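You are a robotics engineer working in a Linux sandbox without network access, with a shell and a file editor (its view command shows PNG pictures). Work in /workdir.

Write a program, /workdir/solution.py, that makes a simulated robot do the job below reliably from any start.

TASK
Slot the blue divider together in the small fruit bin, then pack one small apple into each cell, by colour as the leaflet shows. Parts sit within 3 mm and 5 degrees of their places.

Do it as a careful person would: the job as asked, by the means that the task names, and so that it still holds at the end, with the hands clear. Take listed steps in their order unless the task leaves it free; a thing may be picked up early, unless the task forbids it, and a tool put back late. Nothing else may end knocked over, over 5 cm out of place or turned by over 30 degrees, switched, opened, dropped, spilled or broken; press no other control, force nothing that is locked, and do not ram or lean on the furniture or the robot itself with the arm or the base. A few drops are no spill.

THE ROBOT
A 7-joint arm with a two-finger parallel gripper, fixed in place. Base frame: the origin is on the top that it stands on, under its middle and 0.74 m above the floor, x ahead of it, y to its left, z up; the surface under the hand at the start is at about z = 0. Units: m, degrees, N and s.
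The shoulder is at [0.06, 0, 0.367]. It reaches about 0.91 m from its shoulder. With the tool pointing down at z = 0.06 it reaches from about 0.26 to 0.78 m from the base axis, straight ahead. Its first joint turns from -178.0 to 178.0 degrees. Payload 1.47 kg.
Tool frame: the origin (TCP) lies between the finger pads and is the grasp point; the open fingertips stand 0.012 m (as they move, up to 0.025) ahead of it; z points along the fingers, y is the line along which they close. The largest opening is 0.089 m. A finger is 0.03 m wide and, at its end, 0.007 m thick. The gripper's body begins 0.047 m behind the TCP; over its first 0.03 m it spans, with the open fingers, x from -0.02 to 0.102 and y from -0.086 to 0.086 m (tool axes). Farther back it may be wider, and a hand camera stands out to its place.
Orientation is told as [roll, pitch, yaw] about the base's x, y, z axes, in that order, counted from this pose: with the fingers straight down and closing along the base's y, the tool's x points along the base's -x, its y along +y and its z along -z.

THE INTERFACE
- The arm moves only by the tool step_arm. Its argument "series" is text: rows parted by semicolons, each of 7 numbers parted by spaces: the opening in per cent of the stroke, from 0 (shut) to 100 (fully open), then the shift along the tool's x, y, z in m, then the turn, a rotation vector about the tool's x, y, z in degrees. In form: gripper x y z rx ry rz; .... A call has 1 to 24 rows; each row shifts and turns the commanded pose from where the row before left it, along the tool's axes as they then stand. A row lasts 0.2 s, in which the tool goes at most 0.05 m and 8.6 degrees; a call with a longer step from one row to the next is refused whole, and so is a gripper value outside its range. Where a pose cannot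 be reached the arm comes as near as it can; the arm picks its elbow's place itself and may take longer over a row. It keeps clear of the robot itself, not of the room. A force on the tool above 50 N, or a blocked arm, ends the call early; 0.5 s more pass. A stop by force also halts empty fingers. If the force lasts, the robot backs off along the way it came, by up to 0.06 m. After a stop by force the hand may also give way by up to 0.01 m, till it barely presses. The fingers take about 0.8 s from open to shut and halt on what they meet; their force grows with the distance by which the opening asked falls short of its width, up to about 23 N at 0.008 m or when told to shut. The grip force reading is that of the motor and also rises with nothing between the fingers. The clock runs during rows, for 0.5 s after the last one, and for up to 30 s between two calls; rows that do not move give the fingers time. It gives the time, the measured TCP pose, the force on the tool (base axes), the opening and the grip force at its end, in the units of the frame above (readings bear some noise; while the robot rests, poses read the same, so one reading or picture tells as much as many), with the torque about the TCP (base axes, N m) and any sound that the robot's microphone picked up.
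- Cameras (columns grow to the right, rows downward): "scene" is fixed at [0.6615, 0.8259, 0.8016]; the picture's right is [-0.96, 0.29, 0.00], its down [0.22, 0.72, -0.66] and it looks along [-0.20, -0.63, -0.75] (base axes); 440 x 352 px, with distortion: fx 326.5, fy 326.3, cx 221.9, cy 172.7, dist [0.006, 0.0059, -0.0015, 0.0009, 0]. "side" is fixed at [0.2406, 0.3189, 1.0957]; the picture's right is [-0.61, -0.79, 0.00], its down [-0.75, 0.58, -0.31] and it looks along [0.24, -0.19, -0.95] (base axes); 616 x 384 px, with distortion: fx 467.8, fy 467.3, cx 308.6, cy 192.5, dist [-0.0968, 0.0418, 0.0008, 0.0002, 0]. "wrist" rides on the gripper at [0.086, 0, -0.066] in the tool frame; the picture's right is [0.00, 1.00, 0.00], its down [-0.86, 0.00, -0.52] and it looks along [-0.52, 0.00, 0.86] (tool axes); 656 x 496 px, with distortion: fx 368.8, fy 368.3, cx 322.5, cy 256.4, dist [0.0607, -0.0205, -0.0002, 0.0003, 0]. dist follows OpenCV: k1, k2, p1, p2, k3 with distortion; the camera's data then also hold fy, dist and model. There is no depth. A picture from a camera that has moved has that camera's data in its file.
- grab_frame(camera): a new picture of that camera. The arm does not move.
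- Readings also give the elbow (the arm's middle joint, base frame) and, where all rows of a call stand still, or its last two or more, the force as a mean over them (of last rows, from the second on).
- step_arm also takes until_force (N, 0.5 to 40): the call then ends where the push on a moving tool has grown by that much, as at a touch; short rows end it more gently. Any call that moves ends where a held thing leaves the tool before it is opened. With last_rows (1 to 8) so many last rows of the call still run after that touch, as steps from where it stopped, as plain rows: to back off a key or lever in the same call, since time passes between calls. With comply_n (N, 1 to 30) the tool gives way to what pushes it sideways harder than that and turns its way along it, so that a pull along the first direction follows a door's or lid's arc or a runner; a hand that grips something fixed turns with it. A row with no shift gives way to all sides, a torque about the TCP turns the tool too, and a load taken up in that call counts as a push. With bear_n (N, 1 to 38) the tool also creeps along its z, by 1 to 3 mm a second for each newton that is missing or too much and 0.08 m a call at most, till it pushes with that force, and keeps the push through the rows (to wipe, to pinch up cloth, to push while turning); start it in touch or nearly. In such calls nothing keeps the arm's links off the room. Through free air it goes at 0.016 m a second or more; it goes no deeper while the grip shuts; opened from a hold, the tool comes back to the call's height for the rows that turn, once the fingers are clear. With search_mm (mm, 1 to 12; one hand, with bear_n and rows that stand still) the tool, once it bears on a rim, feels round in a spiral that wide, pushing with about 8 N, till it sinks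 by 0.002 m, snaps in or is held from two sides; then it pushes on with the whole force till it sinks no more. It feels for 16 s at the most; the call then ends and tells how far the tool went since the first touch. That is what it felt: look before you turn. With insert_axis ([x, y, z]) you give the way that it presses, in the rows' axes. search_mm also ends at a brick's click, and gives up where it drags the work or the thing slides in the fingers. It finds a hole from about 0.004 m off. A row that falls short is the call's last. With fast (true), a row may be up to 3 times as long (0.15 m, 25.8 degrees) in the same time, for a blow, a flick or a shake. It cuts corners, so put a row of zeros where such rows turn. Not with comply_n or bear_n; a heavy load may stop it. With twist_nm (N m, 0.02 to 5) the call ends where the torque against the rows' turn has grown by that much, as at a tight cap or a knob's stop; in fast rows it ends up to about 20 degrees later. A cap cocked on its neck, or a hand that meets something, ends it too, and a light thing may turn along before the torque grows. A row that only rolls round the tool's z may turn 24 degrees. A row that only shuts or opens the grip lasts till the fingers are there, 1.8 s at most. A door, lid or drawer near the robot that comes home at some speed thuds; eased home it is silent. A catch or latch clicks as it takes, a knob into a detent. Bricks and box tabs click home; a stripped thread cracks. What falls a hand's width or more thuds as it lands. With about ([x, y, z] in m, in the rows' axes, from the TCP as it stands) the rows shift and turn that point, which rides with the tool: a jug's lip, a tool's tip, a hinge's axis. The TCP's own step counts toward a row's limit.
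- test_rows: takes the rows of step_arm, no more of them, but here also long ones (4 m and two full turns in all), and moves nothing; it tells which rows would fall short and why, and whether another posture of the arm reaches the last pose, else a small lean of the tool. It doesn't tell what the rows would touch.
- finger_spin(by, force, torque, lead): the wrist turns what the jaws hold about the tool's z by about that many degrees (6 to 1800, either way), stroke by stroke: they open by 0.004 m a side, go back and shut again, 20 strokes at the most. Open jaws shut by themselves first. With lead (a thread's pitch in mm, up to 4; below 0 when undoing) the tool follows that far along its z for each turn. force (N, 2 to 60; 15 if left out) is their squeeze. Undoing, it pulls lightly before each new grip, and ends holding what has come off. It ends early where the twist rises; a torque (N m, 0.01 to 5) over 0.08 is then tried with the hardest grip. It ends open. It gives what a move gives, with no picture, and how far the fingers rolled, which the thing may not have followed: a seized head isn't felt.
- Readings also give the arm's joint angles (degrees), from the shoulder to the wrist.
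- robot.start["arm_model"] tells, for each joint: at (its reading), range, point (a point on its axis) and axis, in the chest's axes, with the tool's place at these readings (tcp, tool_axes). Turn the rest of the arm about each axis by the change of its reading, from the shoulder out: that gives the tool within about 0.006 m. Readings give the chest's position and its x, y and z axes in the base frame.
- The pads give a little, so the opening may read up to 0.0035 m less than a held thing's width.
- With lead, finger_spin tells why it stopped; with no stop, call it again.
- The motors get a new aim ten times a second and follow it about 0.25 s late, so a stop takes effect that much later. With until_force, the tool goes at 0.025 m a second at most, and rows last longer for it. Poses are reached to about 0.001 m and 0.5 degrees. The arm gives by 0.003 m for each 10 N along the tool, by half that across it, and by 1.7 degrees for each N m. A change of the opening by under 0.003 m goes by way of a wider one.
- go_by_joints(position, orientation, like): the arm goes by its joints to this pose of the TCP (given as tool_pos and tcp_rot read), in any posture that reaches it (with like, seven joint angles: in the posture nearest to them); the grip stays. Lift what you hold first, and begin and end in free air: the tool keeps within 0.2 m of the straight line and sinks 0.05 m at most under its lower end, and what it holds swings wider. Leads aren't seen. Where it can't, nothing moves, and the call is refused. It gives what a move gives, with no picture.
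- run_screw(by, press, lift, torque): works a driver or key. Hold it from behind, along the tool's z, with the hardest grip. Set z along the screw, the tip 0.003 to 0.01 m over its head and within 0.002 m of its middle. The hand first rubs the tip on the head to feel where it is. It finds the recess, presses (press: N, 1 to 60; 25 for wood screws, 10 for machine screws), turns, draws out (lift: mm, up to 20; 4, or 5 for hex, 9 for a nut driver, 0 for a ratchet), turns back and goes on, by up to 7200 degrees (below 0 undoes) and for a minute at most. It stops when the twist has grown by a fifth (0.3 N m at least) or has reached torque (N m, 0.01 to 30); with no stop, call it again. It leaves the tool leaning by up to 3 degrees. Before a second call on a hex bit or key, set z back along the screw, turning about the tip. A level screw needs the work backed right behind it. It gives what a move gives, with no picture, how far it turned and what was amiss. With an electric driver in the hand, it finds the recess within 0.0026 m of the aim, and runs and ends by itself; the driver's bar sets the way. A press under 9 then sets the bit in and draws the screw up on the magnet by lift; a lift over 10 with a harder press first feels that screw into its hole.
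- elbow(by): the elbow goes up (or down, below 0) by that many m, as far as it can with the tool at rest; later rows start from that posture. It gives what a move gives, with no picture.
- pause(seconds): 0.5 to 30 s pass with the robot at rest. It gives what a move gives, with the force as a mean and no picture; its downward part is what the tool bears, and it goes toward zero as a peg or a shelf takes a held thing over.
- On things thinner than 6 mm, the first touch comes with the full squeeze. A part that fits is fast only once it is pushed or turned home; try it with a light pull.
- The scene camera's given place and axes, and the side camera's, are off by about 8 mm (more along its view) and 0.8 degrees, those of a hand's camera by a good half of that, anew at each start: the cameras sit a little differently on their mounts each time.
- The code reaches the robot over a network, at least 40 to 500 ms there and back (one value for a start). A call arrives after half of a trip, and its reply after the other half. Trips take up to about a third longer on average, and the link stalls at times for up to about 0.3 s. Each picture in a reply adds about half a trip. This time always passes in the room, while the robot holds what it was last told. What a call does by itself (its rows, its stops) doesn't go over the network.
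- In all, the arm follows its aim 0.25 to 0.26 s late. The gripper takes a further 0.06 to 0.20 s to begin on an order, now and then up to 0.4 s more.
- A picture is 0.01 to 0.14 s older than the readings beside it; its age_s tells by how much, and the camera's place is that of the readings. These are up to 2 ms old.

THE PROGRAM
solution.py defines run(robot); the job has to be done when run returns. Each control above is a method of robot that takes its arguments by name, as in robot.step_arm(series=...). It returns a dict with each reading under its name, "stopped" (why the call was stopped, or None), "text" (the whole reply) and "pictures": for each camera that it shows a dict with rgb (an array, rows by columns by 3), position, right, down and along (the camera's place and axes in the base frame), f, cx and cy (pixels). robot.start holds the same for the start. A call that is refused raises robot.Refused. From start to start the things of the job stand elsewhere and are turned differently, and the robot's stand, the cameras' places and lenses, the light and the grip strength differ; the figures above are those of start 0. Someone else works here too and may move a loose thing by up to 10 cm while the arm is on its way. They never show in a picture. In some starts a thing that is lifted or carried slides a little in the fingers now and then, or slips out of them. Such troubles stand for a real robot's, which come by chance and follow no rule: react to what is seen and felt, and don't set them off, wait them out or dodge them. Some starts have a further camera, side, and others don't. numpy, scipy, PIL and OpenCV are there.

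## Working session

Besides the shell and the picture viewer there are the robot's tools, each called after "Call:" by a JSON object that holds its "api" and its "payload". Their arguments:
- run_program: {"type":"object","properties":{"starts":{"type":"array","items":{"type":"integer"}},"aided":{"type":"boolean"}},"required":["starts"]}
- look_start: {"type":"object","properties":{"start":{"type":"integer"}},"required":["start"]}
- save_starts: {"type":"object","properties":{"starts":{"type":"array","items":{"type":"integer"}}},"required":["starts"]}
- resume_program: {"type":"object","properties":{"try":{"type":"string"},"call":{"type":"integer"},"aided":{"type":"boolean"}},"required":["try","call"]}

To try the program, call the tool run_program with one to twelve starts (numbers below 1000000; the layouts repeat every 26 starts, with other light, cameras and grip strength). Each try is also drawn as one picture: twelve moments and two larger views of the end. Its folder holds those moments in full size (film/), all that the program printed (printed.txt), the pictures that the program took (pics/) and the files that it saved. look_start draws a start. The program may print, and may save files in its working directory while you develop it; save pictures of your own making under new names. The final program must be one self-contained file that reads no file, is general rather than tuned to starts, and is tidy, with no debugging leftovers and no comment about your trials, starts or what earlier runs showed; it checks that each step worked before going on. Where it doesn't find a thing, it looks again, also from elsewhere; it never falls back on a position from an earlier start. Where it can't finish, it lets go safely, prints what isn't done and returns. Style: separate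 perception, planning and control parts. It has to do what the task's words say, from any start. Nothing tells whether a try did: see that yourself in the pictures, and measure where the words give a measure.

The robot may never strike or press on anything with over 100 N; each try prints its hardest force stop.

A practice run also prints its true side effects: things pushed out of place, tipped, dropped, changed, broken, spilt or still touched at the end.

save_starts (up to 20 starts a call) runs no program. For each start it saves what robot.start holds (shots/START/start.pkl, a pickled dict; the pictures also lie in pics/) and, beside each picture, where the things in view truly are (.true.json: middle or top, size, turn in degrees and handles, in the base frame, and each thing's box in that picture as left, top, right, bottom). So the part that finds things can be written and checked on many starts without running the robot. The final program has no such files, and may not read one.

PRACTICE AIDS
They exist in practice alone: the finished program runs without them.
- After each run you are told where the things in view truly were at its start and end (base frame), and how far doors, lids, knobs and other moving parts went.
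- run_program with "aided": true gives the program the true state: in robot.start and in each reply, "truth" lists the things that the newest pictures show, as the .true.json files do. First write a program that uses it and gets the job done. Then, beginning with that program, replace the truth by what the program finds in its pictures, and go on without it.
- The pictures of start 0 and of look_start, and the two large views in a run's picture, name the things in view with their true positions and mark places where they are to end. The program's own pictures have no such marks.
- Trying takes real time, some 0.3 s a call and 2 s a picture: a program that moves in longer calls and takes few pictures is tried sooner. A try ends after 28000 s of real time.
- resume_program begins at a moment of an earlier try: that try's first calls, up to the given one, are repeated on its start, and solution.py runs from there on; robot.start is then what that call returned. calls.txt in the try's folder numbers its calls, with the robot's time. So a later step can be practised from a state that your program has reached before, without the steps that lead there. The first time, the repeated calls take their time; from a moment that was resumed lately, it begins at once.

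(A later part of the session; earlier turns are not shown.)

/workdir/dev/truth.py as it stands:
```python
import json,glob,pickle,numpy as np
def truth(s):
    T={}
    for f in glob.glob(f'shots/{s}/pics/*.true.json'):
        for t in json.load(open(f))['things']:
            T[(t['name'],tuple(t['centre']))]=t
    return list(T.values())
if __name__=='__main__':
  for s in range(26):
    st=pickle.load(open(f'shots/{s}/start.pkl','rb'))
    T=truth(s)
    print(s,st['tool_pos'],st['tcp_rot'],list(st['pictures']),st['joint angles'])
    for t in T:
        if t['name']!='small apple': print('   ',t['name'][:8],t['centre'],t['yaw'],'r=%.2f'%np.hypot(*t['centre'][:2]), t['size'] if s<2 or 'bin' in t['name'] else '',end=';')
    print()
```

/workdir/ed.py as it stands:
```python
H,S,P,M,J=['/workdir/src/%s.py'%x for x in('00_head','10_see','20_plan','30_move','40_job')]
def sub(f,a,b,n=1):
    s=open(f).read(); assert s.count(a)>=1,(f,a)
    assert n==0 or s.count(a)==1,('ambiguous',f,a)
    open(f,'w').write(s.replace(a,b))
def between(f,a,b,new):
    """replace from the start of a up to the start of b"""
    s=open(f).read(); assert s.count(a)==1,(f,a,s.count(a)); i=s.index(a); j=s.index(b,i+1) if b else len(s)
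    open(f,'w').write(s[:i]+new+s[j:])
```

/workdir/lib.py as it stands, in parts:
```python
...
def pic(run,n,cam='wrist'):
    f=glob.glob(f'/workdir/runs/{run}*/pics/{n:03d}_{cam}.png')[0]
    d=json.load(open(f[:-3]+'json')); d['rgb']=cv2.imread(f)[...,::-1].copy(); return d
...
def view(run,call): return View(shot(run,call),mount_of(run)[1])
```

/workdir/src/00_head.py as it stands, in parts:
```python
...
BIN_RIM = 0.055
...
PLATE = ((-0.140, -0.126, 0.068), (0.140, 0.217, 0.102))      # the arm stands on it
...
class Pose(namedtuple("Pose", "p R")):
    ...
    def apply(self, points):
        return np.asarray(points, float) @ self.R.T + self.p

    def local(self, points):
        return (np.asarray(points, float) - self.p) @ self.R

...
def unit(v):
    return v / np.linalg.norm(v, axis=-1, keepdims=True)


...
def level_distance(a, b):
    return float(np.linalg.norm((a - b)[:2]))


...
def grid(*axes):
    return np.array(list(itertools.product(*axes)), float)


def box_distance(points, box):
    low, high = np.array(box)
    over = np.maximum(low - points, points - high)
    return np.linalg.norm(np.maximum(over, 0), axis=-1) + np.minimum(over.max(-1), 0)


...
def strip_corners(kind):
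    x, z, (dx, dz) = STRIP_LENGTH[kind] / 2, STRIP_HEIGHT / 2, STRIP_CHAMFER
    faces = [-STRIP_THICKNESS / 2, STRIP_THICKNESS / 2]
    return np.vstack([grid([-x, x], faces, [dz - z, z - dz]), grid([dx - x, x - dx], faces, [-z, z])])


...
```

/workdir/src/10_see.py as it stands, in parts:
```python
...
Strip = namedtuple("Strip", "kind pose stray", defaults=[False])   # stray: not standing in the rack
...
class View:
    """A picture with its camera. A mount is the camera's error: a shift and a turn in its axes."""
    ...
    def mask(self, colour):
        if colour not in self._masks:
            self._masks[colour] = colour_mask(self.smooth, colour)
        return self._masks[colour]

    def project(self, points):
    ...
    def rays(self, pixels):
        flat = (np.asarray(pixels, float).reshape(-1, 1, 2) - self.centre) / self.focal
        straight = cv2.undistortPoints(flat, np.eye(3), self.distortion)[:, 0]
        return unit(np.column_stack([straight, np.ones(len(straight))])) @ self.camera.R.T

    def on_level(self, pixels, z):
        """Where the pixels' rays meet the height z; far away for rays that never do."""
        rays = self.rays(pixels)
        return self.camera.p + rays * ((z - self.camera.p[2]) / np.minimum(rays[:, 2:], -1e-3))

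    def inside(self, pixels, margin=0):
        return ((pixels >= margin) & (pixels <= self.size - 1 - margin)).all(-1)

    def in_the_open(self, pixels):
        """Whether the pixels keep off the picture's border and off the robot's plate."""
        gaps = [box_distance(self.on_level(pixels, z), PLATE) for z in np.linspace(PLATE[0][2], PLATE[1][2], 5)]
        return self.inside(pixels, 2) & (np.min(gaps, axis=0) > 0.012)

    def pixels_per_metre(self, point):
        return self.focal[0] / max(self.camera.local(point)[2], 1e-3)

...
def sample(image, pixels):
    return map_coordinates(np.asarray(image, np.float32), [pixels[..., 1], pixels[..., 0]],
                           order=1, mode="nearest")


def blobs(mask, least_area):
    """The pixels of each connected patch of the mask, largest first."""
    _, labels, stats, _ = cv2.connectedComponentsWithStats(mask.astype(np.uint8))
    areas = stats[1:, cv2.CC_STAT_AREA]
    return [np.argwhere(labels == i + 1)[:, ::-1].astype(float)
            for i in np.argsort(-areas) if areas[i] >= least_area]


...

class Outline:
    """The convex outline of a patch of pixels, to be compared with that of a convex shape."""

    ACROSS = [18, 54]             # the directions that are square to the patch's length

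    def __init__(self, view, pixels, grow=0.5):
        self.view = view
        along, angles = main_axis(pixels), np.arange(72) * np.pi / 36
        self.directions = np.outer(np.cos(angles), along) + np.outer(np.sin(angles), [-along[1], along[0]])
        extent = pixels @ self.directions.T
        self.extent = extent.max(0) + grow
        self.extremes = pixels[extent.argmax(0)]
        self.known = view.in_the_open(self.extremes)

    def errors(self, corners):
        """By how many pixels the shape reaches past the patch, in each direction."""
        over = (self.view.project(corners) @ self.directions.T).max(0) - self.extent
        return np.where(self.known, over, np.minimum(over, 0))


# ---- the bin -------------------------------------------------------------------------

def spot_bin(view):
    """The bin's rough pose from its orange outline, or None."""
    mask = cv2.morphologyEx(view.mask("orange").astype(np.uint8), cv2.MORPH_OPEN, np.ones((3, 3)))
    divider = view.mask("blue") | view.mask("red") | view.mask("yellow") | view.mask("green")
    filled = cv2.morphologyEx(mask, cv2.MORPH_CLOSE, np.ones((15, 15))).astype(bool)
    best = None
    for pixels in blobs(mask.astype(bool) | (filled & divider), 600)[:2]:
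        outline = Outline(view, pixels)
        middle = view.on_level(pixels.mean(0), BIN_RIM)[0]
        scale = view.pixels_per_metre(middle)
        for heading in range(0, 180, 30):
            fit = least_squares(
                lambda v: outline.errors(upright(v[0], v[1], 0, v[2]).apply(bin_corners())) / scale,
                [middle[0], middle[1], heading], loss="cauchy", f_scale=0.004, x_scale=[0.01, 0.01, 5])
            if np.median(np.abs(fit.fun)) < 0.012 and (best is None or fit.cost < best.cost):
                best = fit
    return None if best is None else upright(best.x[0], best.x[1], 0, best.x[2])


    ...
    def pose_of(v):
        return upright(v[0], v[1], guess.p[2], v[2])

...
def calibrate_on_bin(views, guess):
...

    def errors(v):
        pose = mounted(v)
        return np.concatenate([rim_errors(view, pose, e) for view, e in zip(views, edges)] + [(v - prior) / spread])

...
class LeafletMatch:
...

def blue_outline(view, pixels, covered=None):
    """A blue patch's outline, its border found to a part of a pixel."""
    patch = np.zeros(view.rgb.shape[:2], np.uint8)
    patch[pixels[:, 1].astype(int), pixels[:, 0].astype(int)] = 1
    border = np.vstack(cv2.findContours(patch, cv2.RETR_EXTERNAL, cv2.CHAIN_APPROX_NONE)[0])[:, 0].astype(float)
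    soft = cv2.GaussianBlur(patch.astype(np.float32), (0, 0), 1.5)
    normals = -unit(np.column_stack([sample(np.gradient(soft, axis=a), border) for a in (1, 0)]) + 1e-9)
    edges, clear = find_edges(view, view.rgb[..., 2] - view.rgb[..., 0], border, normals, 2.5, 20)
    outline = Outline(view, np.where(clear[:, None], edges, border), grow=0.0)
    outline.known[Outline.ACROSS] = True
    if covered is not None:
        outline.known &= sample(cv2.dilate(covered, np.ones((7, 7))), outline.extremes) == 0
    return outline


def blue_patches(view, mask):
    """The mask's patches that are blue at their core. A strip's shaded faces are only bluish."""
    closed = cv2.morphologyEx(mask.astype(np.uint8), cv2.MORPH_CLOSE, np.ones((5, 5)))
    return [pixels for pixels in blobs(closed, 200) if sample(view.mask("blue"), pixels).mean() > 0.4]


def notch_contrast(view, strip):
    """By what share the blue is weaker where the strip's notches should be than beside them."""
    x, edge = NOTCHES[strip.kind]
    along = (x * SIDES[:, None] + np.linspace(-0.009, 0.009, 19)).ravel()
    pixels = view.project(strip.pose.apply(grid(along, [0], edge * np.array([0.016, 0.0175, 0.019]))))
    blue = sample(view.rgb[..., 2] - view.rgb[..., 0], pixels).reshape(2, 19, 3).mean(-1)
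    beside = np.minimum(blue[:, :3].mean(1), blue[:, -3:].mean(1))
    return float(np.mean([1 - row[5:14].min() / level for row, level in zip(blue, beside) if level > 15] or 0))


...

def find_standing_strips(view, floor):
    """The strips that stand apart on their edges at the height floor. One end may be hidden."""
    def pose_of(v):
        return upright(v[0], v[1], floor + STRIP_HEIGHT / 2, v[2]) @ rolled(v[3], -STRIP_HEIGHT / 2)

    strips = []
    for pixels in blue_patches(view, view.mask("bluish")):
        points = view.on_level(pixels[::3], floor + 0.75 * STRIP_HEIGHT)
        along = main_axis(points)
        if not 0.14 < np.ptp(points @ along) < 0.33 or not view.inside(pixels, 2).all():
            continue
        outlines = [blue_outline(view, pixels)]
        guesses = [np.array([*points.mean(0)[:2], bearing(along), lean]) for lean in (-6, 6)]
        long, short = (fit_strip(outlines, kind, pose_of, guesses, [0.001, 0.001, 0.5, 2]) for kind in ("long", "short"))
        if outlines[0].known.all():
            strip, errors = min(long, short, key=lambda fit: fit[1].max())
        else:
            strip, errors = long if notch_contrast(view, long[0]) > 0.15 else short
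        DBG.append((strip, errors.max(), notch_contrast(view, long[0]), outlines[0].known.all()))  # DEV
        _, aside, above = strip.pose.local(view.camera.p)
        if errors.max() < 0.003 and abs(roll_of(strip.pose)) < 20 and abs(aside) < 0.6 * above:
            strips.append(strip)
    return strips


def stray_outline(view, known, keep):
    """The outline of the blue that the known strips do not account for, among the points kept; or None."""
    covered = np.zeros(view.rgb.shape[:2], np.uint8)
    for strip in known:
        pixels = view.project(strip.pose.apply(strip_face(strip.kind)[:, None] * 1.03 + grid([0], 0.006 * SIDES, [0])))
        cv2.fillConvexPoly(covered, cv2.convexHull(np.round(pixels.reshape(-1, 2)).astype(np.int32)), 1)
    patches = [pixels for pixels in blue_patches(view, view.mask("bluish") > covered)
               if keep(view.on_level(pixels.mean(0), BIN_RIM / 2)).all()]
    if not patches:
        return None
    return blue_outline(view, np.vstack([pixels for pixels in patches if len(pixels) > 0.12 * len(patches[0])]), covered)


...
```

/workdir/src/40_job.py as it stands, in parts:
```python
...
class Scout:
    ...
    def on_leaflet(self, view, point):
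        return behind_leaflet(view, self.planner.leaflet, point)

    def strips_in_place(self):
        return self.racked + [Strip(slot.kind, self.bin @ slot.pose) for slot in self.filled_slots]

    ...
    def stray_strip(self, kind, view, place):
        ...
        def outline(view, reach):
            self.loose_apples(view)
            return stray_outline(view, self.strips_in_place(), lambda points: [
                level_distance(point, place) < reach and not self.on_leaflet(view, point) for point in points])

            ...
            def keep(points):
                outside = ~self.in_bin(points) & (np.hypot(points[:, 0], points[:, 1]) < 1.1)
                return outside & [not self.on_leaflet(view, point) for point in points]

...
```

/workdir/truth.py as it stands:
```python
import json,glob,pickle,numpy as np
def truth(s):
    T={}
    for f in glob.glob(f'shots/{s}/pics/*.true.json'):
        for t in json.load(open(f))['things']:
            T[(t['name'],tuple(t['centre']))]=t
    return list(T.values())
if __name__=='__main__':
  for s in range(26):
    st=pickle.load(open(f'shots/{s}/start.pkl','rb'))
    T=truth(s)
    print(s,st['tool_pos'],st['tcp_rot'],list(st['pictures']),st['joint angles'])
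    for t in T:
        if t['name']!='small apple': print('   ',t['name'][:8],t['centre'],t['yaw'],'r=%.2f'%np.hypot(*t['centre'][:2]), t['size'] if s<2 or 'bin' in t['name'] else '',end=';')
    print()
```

View /tmp/m.png

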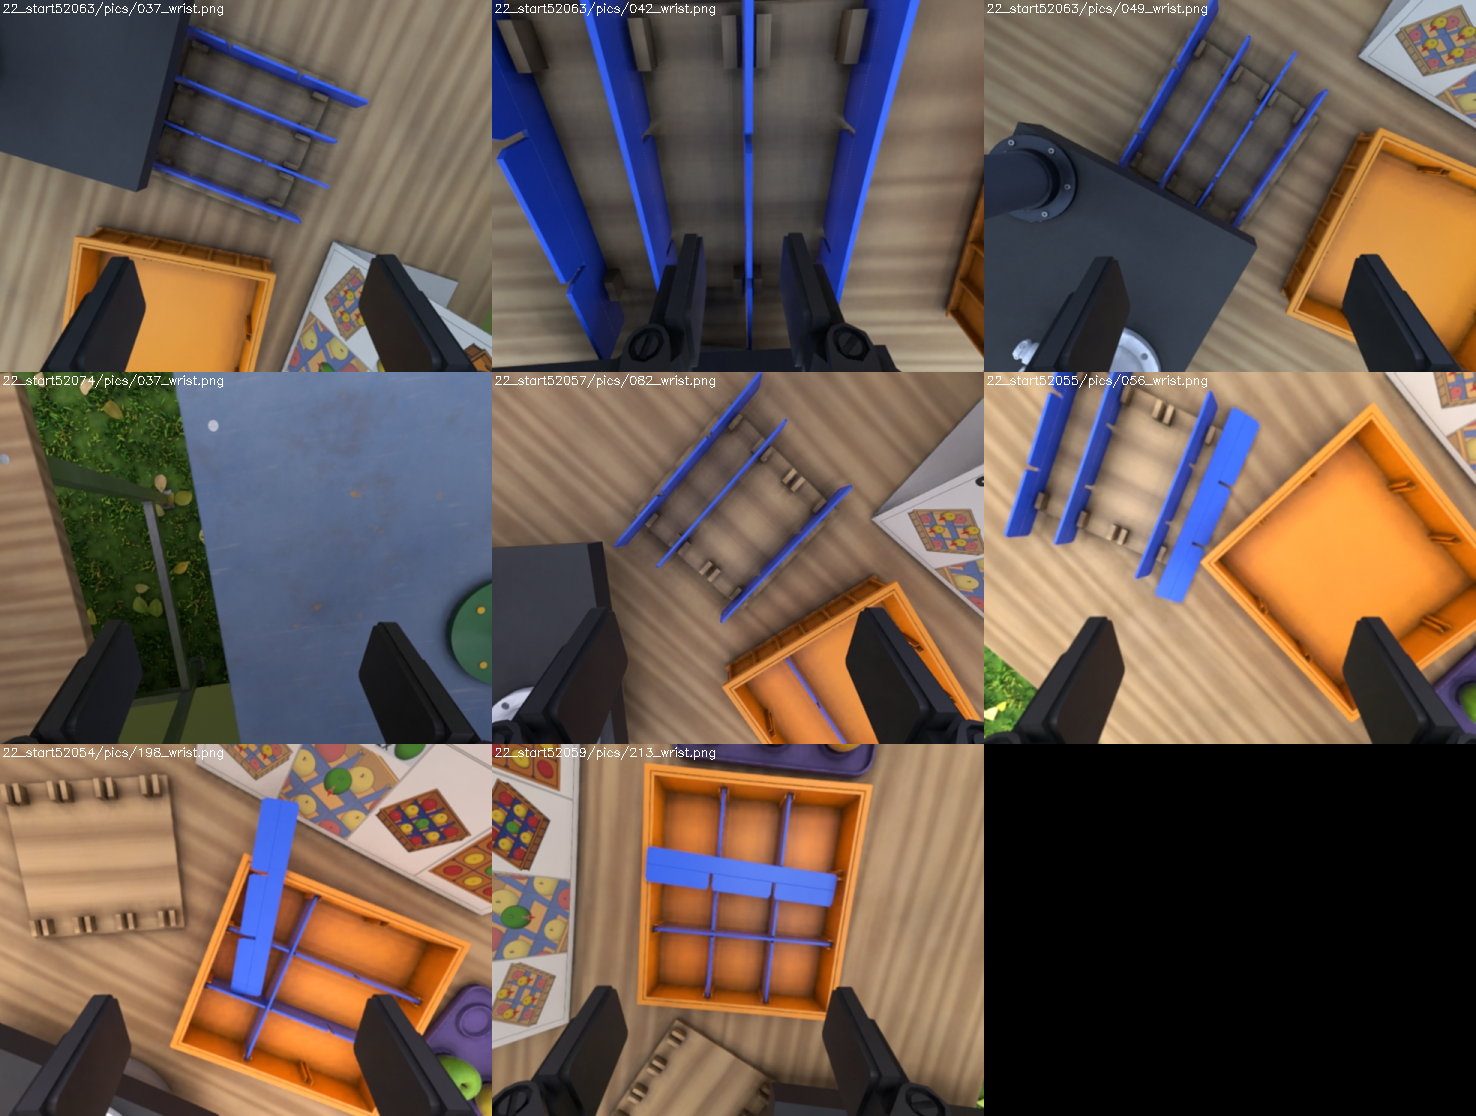

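```bash
cd /workdir && cat /tmp/n1.py; cat /tmp/n2.py; ls runs/022_start52074/pics | head; python3 - <<'EOF'
from lib import *
import json
d=pic('022_start52074',0,'scene'); v=View(d)
im=d['rgb'].copy(); im2=im.copy(); im2[v.mask('blue')]=(255,0,255)
cv2.imwrite('/tmp/m.png',cv2.resize(np.hstack([im,im2])[...,::-1],None,fx=1.6,fy=1.6))
EOF
```

```text
import sys,re,os
sys.path.insert(0,'/workdir')
from lib import *
from multiprocessing import Pool
def job(a):
    run,c=a
    v=view(run,c); DBG.clear(); z=mount_of(run)[0].p[2]
    res=find_standing_strips(v,z+RACK_FLOOR)
    B=mount_of(run)[0]
    return [(run,c,s.kind,e,cc,k,s.pose.p,s.pose.heading,s.pose.R[2,1]*57.3) for s,e,cc,k in DBG if np.linalg.norm(s.pose.p-B.p)>0.15]
A=[]
for d in sorted(glob.glob('/workdir/runs/02[01]_*')):
    cs=[int(l[1:].split()[0]) for l in open(d+'/log.txt') if '] strips' in l][:6]
    A+=[(os.path.basename(d),c) for c in cs]
with Pool(2) as p: R=sum(p.map(job,A),[])
for k in('long','short'):
  for whole in (True,False):
    c=np.array([(r[4],r[3]*1e3) for r in R if r[2]==k and r[5]==whole]); print(k,whole,len(c),np.percentile(c,[0,2,10,50,90,98,100],axis=0).T.round(2).tolist())
for r in R:
    if r[3]>0.002: print(r[0][-5:],r[1],r[2],'e=%.1f c=%.2f'%(r[3]*1e3,r[4]),r[5],r[6][:2],round(r[7]%180,1),round(r[8]))
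import sys,re,os
sys.path.insert(0,'/workdir')
from lib import *
ims=[]
for a in sys.argv[1:]:
    run,c=a.split(':'); c=int(c); run=os.path.basename(glob.glob('/workdir/runs/*'+run)[-1])
    v=view(run,c); DBG.clear(); z=mount_of(run)[0].p[2]
    res=find_standing_strips(v,z+RACK_FLOOR)
    im=v.rgb[...,::-1].astype(np.uint8).copy()
    m=cv2.morphologyEx(v.mask("bluish").astype(np.uint8), cv2.MORPH_CLOSE, np.ones((5, 5)))
    ys,xs=np.nonzero(m); x0,x1,y0,y1=max(xs.min()-15,0),xs.max()+15,max(ys.min()-15,0),ys.max()+15
    K=3; im=cv2.resize(im,None,fx=K,fy=K,interpolation=cv2.INTER_CUBIC)
    for cn in cv2.findContours(m,cv2.RETR_EXTERNAL,cv2.CHAIN_APPROX_NONE)[0]:
        o=v.in_the_open(cn[:,0].astype(float))
        for p,k in zip(cn[:,0],o): cv2.circle(im,(int(p[0]*K+1),int(p[1]*K+1)),0,(0,255,255) if k else (0,0,255),1)
    for s,e,_,_ in DBG:
        k=s.kind
        px=(v.project(s.pose.apply(strip_corners(k)))+.5)*K-.5
        cv2.polylines(im,[cv2.convexHull(px.astype(np.int32))],True,(0,255,0) if e<.003 else (255,0,255),1)
        cv2.putText(im,'%s %.1f'%(k,e*1e3),tuple(px.mean(0).astype(int).tolist()),0,0.7,(255,255,255),2)
    im=im[y0*K:y1*K,x0*K:x1*K]; f=min(900/im.shape[1],700/im.shape[0]); im=cv2.resize(im,None,fx=f,fy=f,interpolation=cv2.INTER_AREA)
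    t=np.zeros((700,900,3),np.uint8); t[:im.shape[0],:im.shape[1]]=im[:700,:900]; ims.append(t)
while len(ims)%2: ims.append(ims[0]*0)
cv2.imwrite('/tmp/m.png',np.vstack([np.hstack(ims[i:i+2]) for i in range(0,len(ims),2)]))
000_scene.json
000_scene.png
000_side.json
000_side.png
000_wrist.json
000_wrist.png
005_wrist.json
005_wrist.png
009_wrist.json
009_wrist.png
```

View /tmp/m.png

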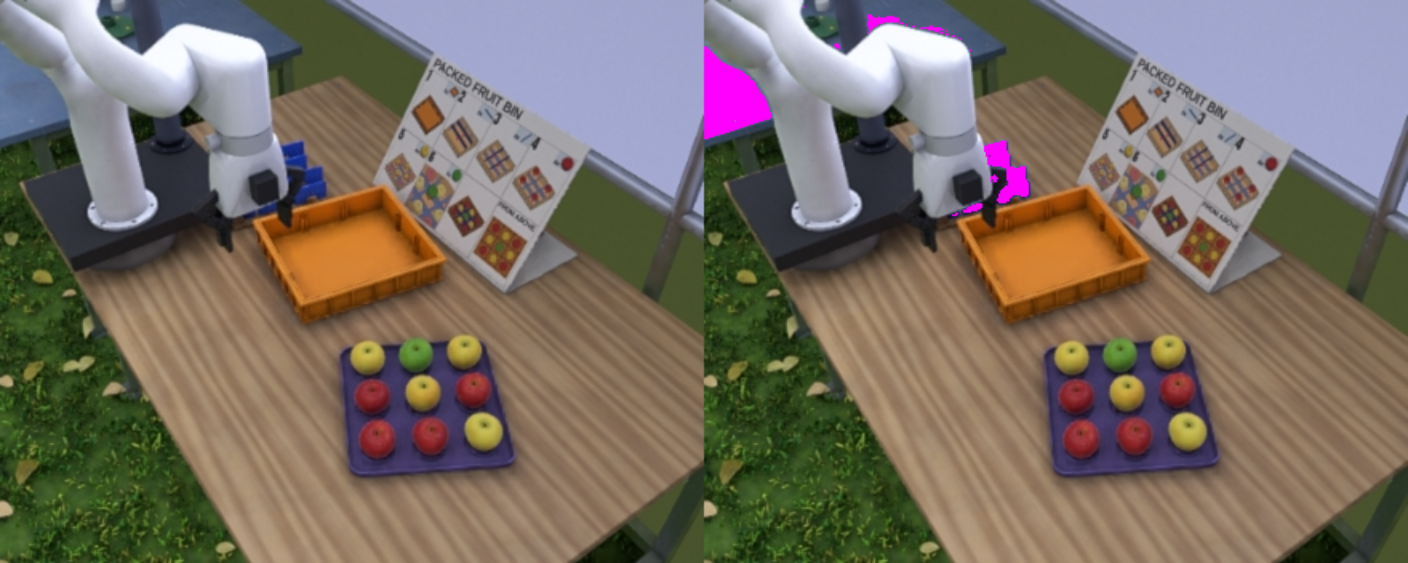

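```bash
cd /workdir && python3 /tmp/n2.py 52063:30 52063:39; python3 - <<'EOF'
from truth import truth
import numpy as np
d=[]
for s in range(26):
    T=truth(s); b=[t for t in T if 'bin' in t['name']][0]
    d.append([max(np.hypot(*(np.array(t['centre'])-b['centre'])[:2]) for t in T if n in t['name']) for n in ('divider','small apple')])
print(np.round(d,2).T)
EOF
```

```text
[[0.36 0.41 0.39 0.4  0.44 0.4  0.4  0.4  0.38 0.39 0.37 0.4  0.43 0.38
  0.43 0.36 0.38 0.37 0.41 0.42 0.38 0.37 0.37 0.39 0.4  0.38]
 [0.5  0.49 0.4  0.43 0.44 0.45 0.51 0.39 0.45 0.44 0.39 0.42 0.43 0.47
  0.4  0.41 0.46 0.42 0.43 0.41 0.52 0.44 0.47 0.54 0.45 0.5 ]]
```

View /tmp/m.png

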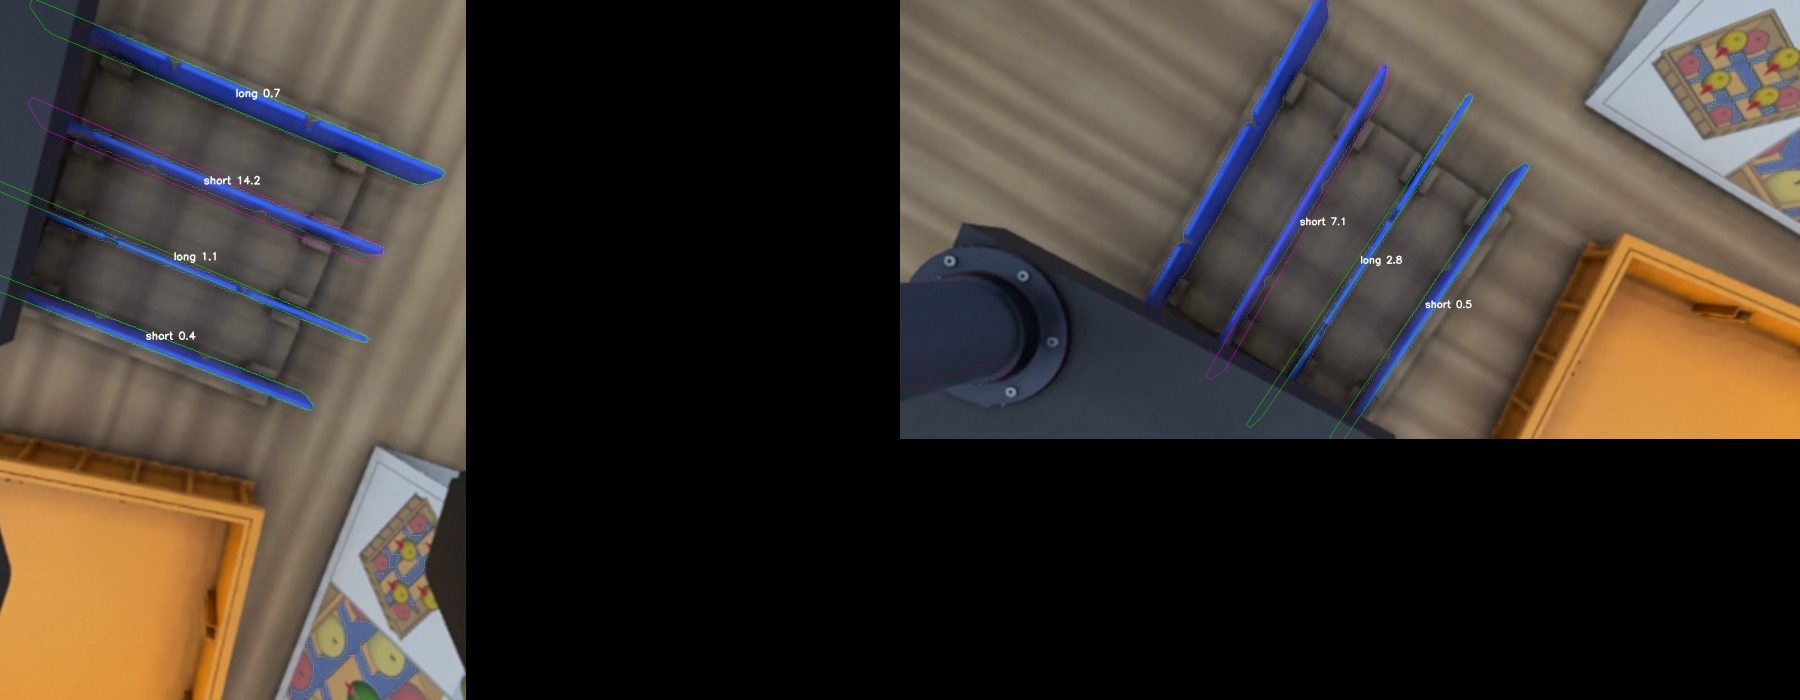

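```bash
cd /workdir && python3 - <<'EOF'
from ed import *
between(S,'    def in_the_open(self, pixels):','    def pixels_per_metre','''    def unbent(self, points):
        """Where the points would be in a picture without distortion."""
        seen = self.camera.local(points)
        return self.focal * seen[..., :2] / np.maximum(seen[..., 2:], 1e-4)

    @functools.cached_property
    def plate(self):
        """The part of the picture that the robot's plate may take up."""
        rows, columns = np.arange(0, self.size[1], 4), np.arange(0, self.size[0], 4)
        pixels = grid(rows, columns)[:, ::-1] + 1.5
        gaps = [box_distance(self.on_level(pixels, z), PLATE) for z in np.linspace(PLATE[0][2], PLATE[1][2], 5)]
        gaps = np.min(gaps, axis=0).reshape(len(rows), len(columns))
        return cv2.resize(gaps, tuple(self.size.tolist())) < 0.008

''')
between(S,'class Outline:','# ---- the bin ---','''class Outline:
    """The outline of a patch of pixels, to be compared with that of a convex shape.

    Where the patch meets the picture's border or a hidden part, the shape may go on.
    """

    def __init__(self, view, pixels, hidden, grow=0.0):
        self.view = view
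        angles = np.arange(72) * np.pi / 36
        self.directions = np.column_stack([np.cos(angles), np.sin(angles)])
        seen = view.inside(pixels, 2) & (sample(cv2.dilate(hidden.astype(np.uint8), np.ones((9, 9))), pixels) == 0)
        extent = pixels @ self.directions.T
        self.extent = extent.max(0) + grow
        self.extremes, self.known = pixels[extent.argmax(0)], seen[extent.argmax(0)]
        border = np.vstack([pixels[seen][::1 + seen.sum() // 100], self.extremes[:1]])
        self.border = view.unbent(view.camera.p + view.rays(border))

    def errors(self, corners):
        """By how many pixels the shape reaches past the patch, in each direction."""
        over = (self.view.project(corners) @ self.directions.T).max(0) - self.extent
        return np.where(self.known, over, np.minimum(over, 0))

    def border_errors(self, corners):
        """By how many pixels some of the patch's pixels lie outside the shape."""
        shape = self.view.unbent(corners)
        hull = shape[cv2.convexHull(shape.astype(np.float32), returnPoints=False)[:, 0]]
        normals = unit((np.roll(hull, -1, 0) - hull)[:, ::-1] * [1, -1])
        return ((self.border[:, None] - hull) * normals).sum(-1).max(1)


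''')
sub(S,'outline = Outline(view, pixels)\n','outline = Outline(view, pixels, view.plate, 0.5)\n')
sub(S,'def blue_outline(view, pixels, covered=None):','def blue_outline(view, pixels, hidden):')
between(S,'    outline = Outline(view, np.where(clear','def blue_patches','''    return Outline(view, np.where(clear[:, None], edges, border), hidden)


''')
between(S,'def blue_patches','def notch_contrast','''def blue_patches(view, hidden):
    """The patches outside the hidden part that are blue at their core. A strip's shaded faces are only bluish."""
    closed = cv2.morphologyEx((view.mask("bluish") > hidden).astype(np.uint8), cv2.MORPH_CLOSE, np.ones((5, 5)))
    return [pixels for pixels in blobs(closed, 200) if sample(view.mask("blue"), pixels).mean() > 0.4]


''')
between(S,'    def errors(v):\n        pose = pose_of(v)\n        return np.concatenate([outline.errors(pose.apply(strip_corners','def find_standing_strips','''    def errors(v, *measures):
        pose = pose_of(v)
        return np.concatenate([measure(outline, pose.apply(corners)) / outline.view.pixels_per_metre(pose.p)
                               for outline in outlines for measure in measures])

    def refine(guess, loss, *measures):
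        return least_squares(lambda v: np.append(errors(v, *measures), 3e-5 * (v - guess) / scales), guess,
                             loss=loss, f_scale=0.0005, x_scale=scales, max_nfev=40)

    corners, both = strip_corners(kind), (Outline.errors, Outline.border_errors)
    fit = min((refine(refine(guess, "soft_l1", *both).x, "cauchy", *both) for guess in guesses), key=lambda fit: fit.cost)
    return Strip(kind, pose_of(fit.x)), np.abs(errors(fit.x, Outline.errors))


''')
sub(S,'blue_patches(view, view.mask("bluish")):','blue_patches(view, view.plate):')
sub(S,'outlines = [blue_outline(view, pixels)]','outlines = [blue_outline(view, pixels, view.plate)]')
sub(S,'covered = np.zeros(view.rgb.shape[:2], np.uint8)','covered = view.plate.astype(np.uint8)')
sub(S,'''blue_patches(view, view.mask("bluish") > covered)
               if keep(view.on_level(pixels.mean(0), BIN_RIM / 2)).all()]''','''blue_patches(view, covered) if keep(view.on_level(pixels.mean(0), BIN_RIM / 2)[0])]''')
sub(J,'''lambda points: [
                level_distance(point, place) < reach and not self.on_leaflet(view, point) for point in points])''','''
                                 lambda point: level_distance(point, place) < reach and not self.on_leaflet(view, point))''')
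sub(J,'self.strips_in_place(), \n','self.strips_in_place(),\n')
EOF
python3 /tmp/n2.py 52063:30 52063:39 52048:30 52033:30; time python3 /tmp/n1.py
```

```text
long True 73 [[0.29, 0.39, 0.61, 1.02, 1.21, 1.24, 1.31], [0.57, 0.57, 0.69, 0.92, 1.36, 2.12, 3.84]]
long False 49 [[0.25, 0.28, 0.48, 0.86, 1.08, 1.13, 1.13], [0.32, 0.36, 0.41, 0.63, 2.41, 5.06, 7.76]]
short True 181 [[-0.04, -0.03, -0.02, 0.0, 0.02, 0.04, 0.06], [0.42, 0.47, 0.57, 0.76, 1.92, 2.57, 3.8]]
short False 42 [[-0.31, -0.15, -0.09, -0.02, 0.01, 0.02, 0.03], [0.34, 0.35, 0.47, 0.76, 3.65, 7.4, 10.42]]
52002 74 short e=2.4 c=0.00 True [0.3381 0.1772] 30.6 -5
52010 37 short e=2.3 c=-0.01 True [0.6262 0.2541] 151.7 -3
52010 116 short e=2.6 c=0.02 True [0.6267 0.2543] 151.6 -2
52013 71 long e=2.4 c=0.73 True [ 0.6432 -0.1468] 97.2 -4
52020 62 short e=2.2 c=0.02 True [0.7458 0.2736] 124.6 -2
52021 134 short e=2.0 c=-0.01 True [0.7427 0.2913] 154.9 0
52023 65 short e=2.6 c=0.01 True [0.2366 0.3933] 11.4 -2
52023 76 short e=2.6 c=0.00 True [0.2362 0.3936] 11.4 -3
52025 71 short e=2.6 c=-0.01 False [0.017  0.3251] 112.6 -3
52026 29 short e=3.8 c=-0.01 True [0.6968 0.4284] 127.3 -4
52026 65 short e=2.4 c=0.02 True [0.6962 0.4286] 127.4 3
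52033 66 short e=4.2 c=-0.04 False [0.1177 0.2822] 63.2 0
52033 70 short e=4.4 c=-0.03 False [0.1175 0.282 ] 63.1 0
52033 70 short e=10.4 c=0.01 False [0.0762 0.32  ] 63.2 0
52037 28 long e=3.1 c=1.08 False [-0.0426  0.3035] 86.1 0
52037 28 long e=7.8 c=0.61 False [0.0661 0.296 ] 86.2 -1
52037 38 long e=4.9 c=0.52 False [-0.0423  0.3047] 86.0 0
52039 144 short e=2.2 c=0.01 True [ 0.7009 -0.1392] 97.3 -2
52040 31 short e=2.5 c=-0.01 True [0.7482 0.2633] 119.5 -2
52040 65 short e=2.1 c=0.03 True [0.7481 0.264 ] 119.5 2
52046 28 short e=2.3 c=-0.01 True [0.7434 0.2719] 124.3 -7
52046 65 short e=2.5 c=-0.00 True [0.7432 0.272 ] 124.3 -3
52048 31 short e=3.6 c=-0.01 False [0.1185 0.2865] 80.5 0
52048 31 long e=2.7 c=0.77 False [0.0661 0.2945] 80.6 -3
52048 33 long e=2.4 c=0.44 False [-0.0421  0.3139] 80.4 0
52048 33 short e=3.7 c=-0.01 False [0.1179 0.2867] 80.6 0
52048 37 short e=3.5 c=0.01 False [0.1187 0.2867] 80.6 0
52048 39 short e=6.7 c=-0.08 False [0.1178 0.2868] 80.6 0
52048 39 long e=2.7 c=0.35 False [0.0647 0.2963] 80.6 0
52050 28 long e=3.8 c=0.94 True [ 0.6965 -0.2373] 71.0 5
52050 83 short e=3.6 c=0.00 True [ 0.7477 -0.2558] 71.2 -1
52050 85 short e=2.5 c=-0.00 True [ 0.6486 -0.222 ] 71.2 5Traceback (most recent call last):
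  File "/tmp/n2.py", line 14, in <module>
    o=v.in_the_open(cn[:,0].astype(float))
      ^^^^^^^^^^^^^
AttributeError: 'View' object has no attribute 'in_the_open'

real	0m25.216s
user	0m47.052s
sys	0m1.021s
```

View /tmp/m.png

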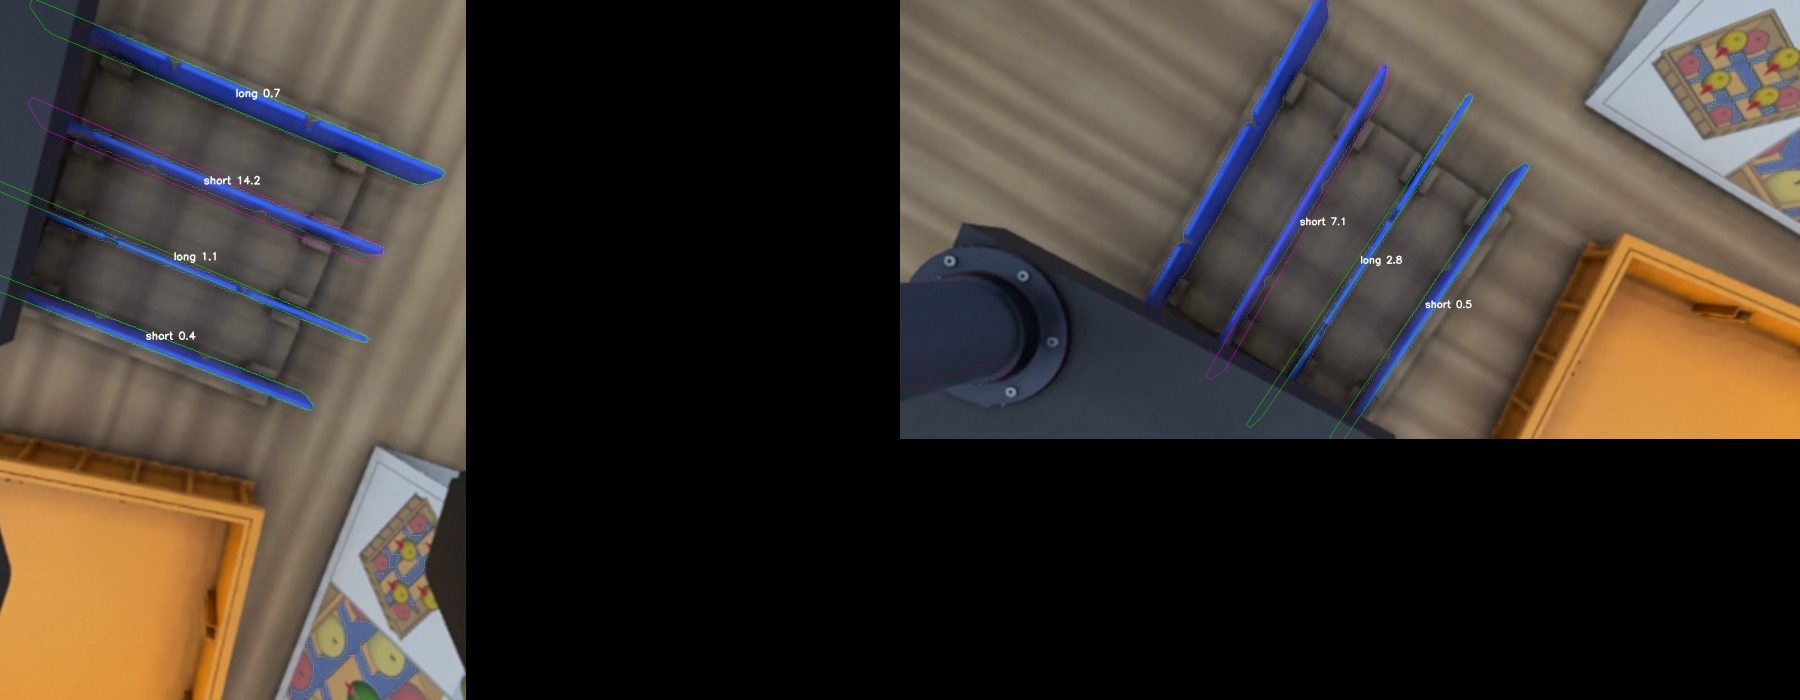

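```bash
cd /workdir && sed -i 's/o=v.in_the_open(cn\[:,0\].astype(float))/o=~v.plate[cn[:,0,1],cn[:,0,0]]/' /tmp/n2.py && python3 /tmp/n2.py 52033:70 52037:28 52046:28 52026:29
```

```text
(no output)
```

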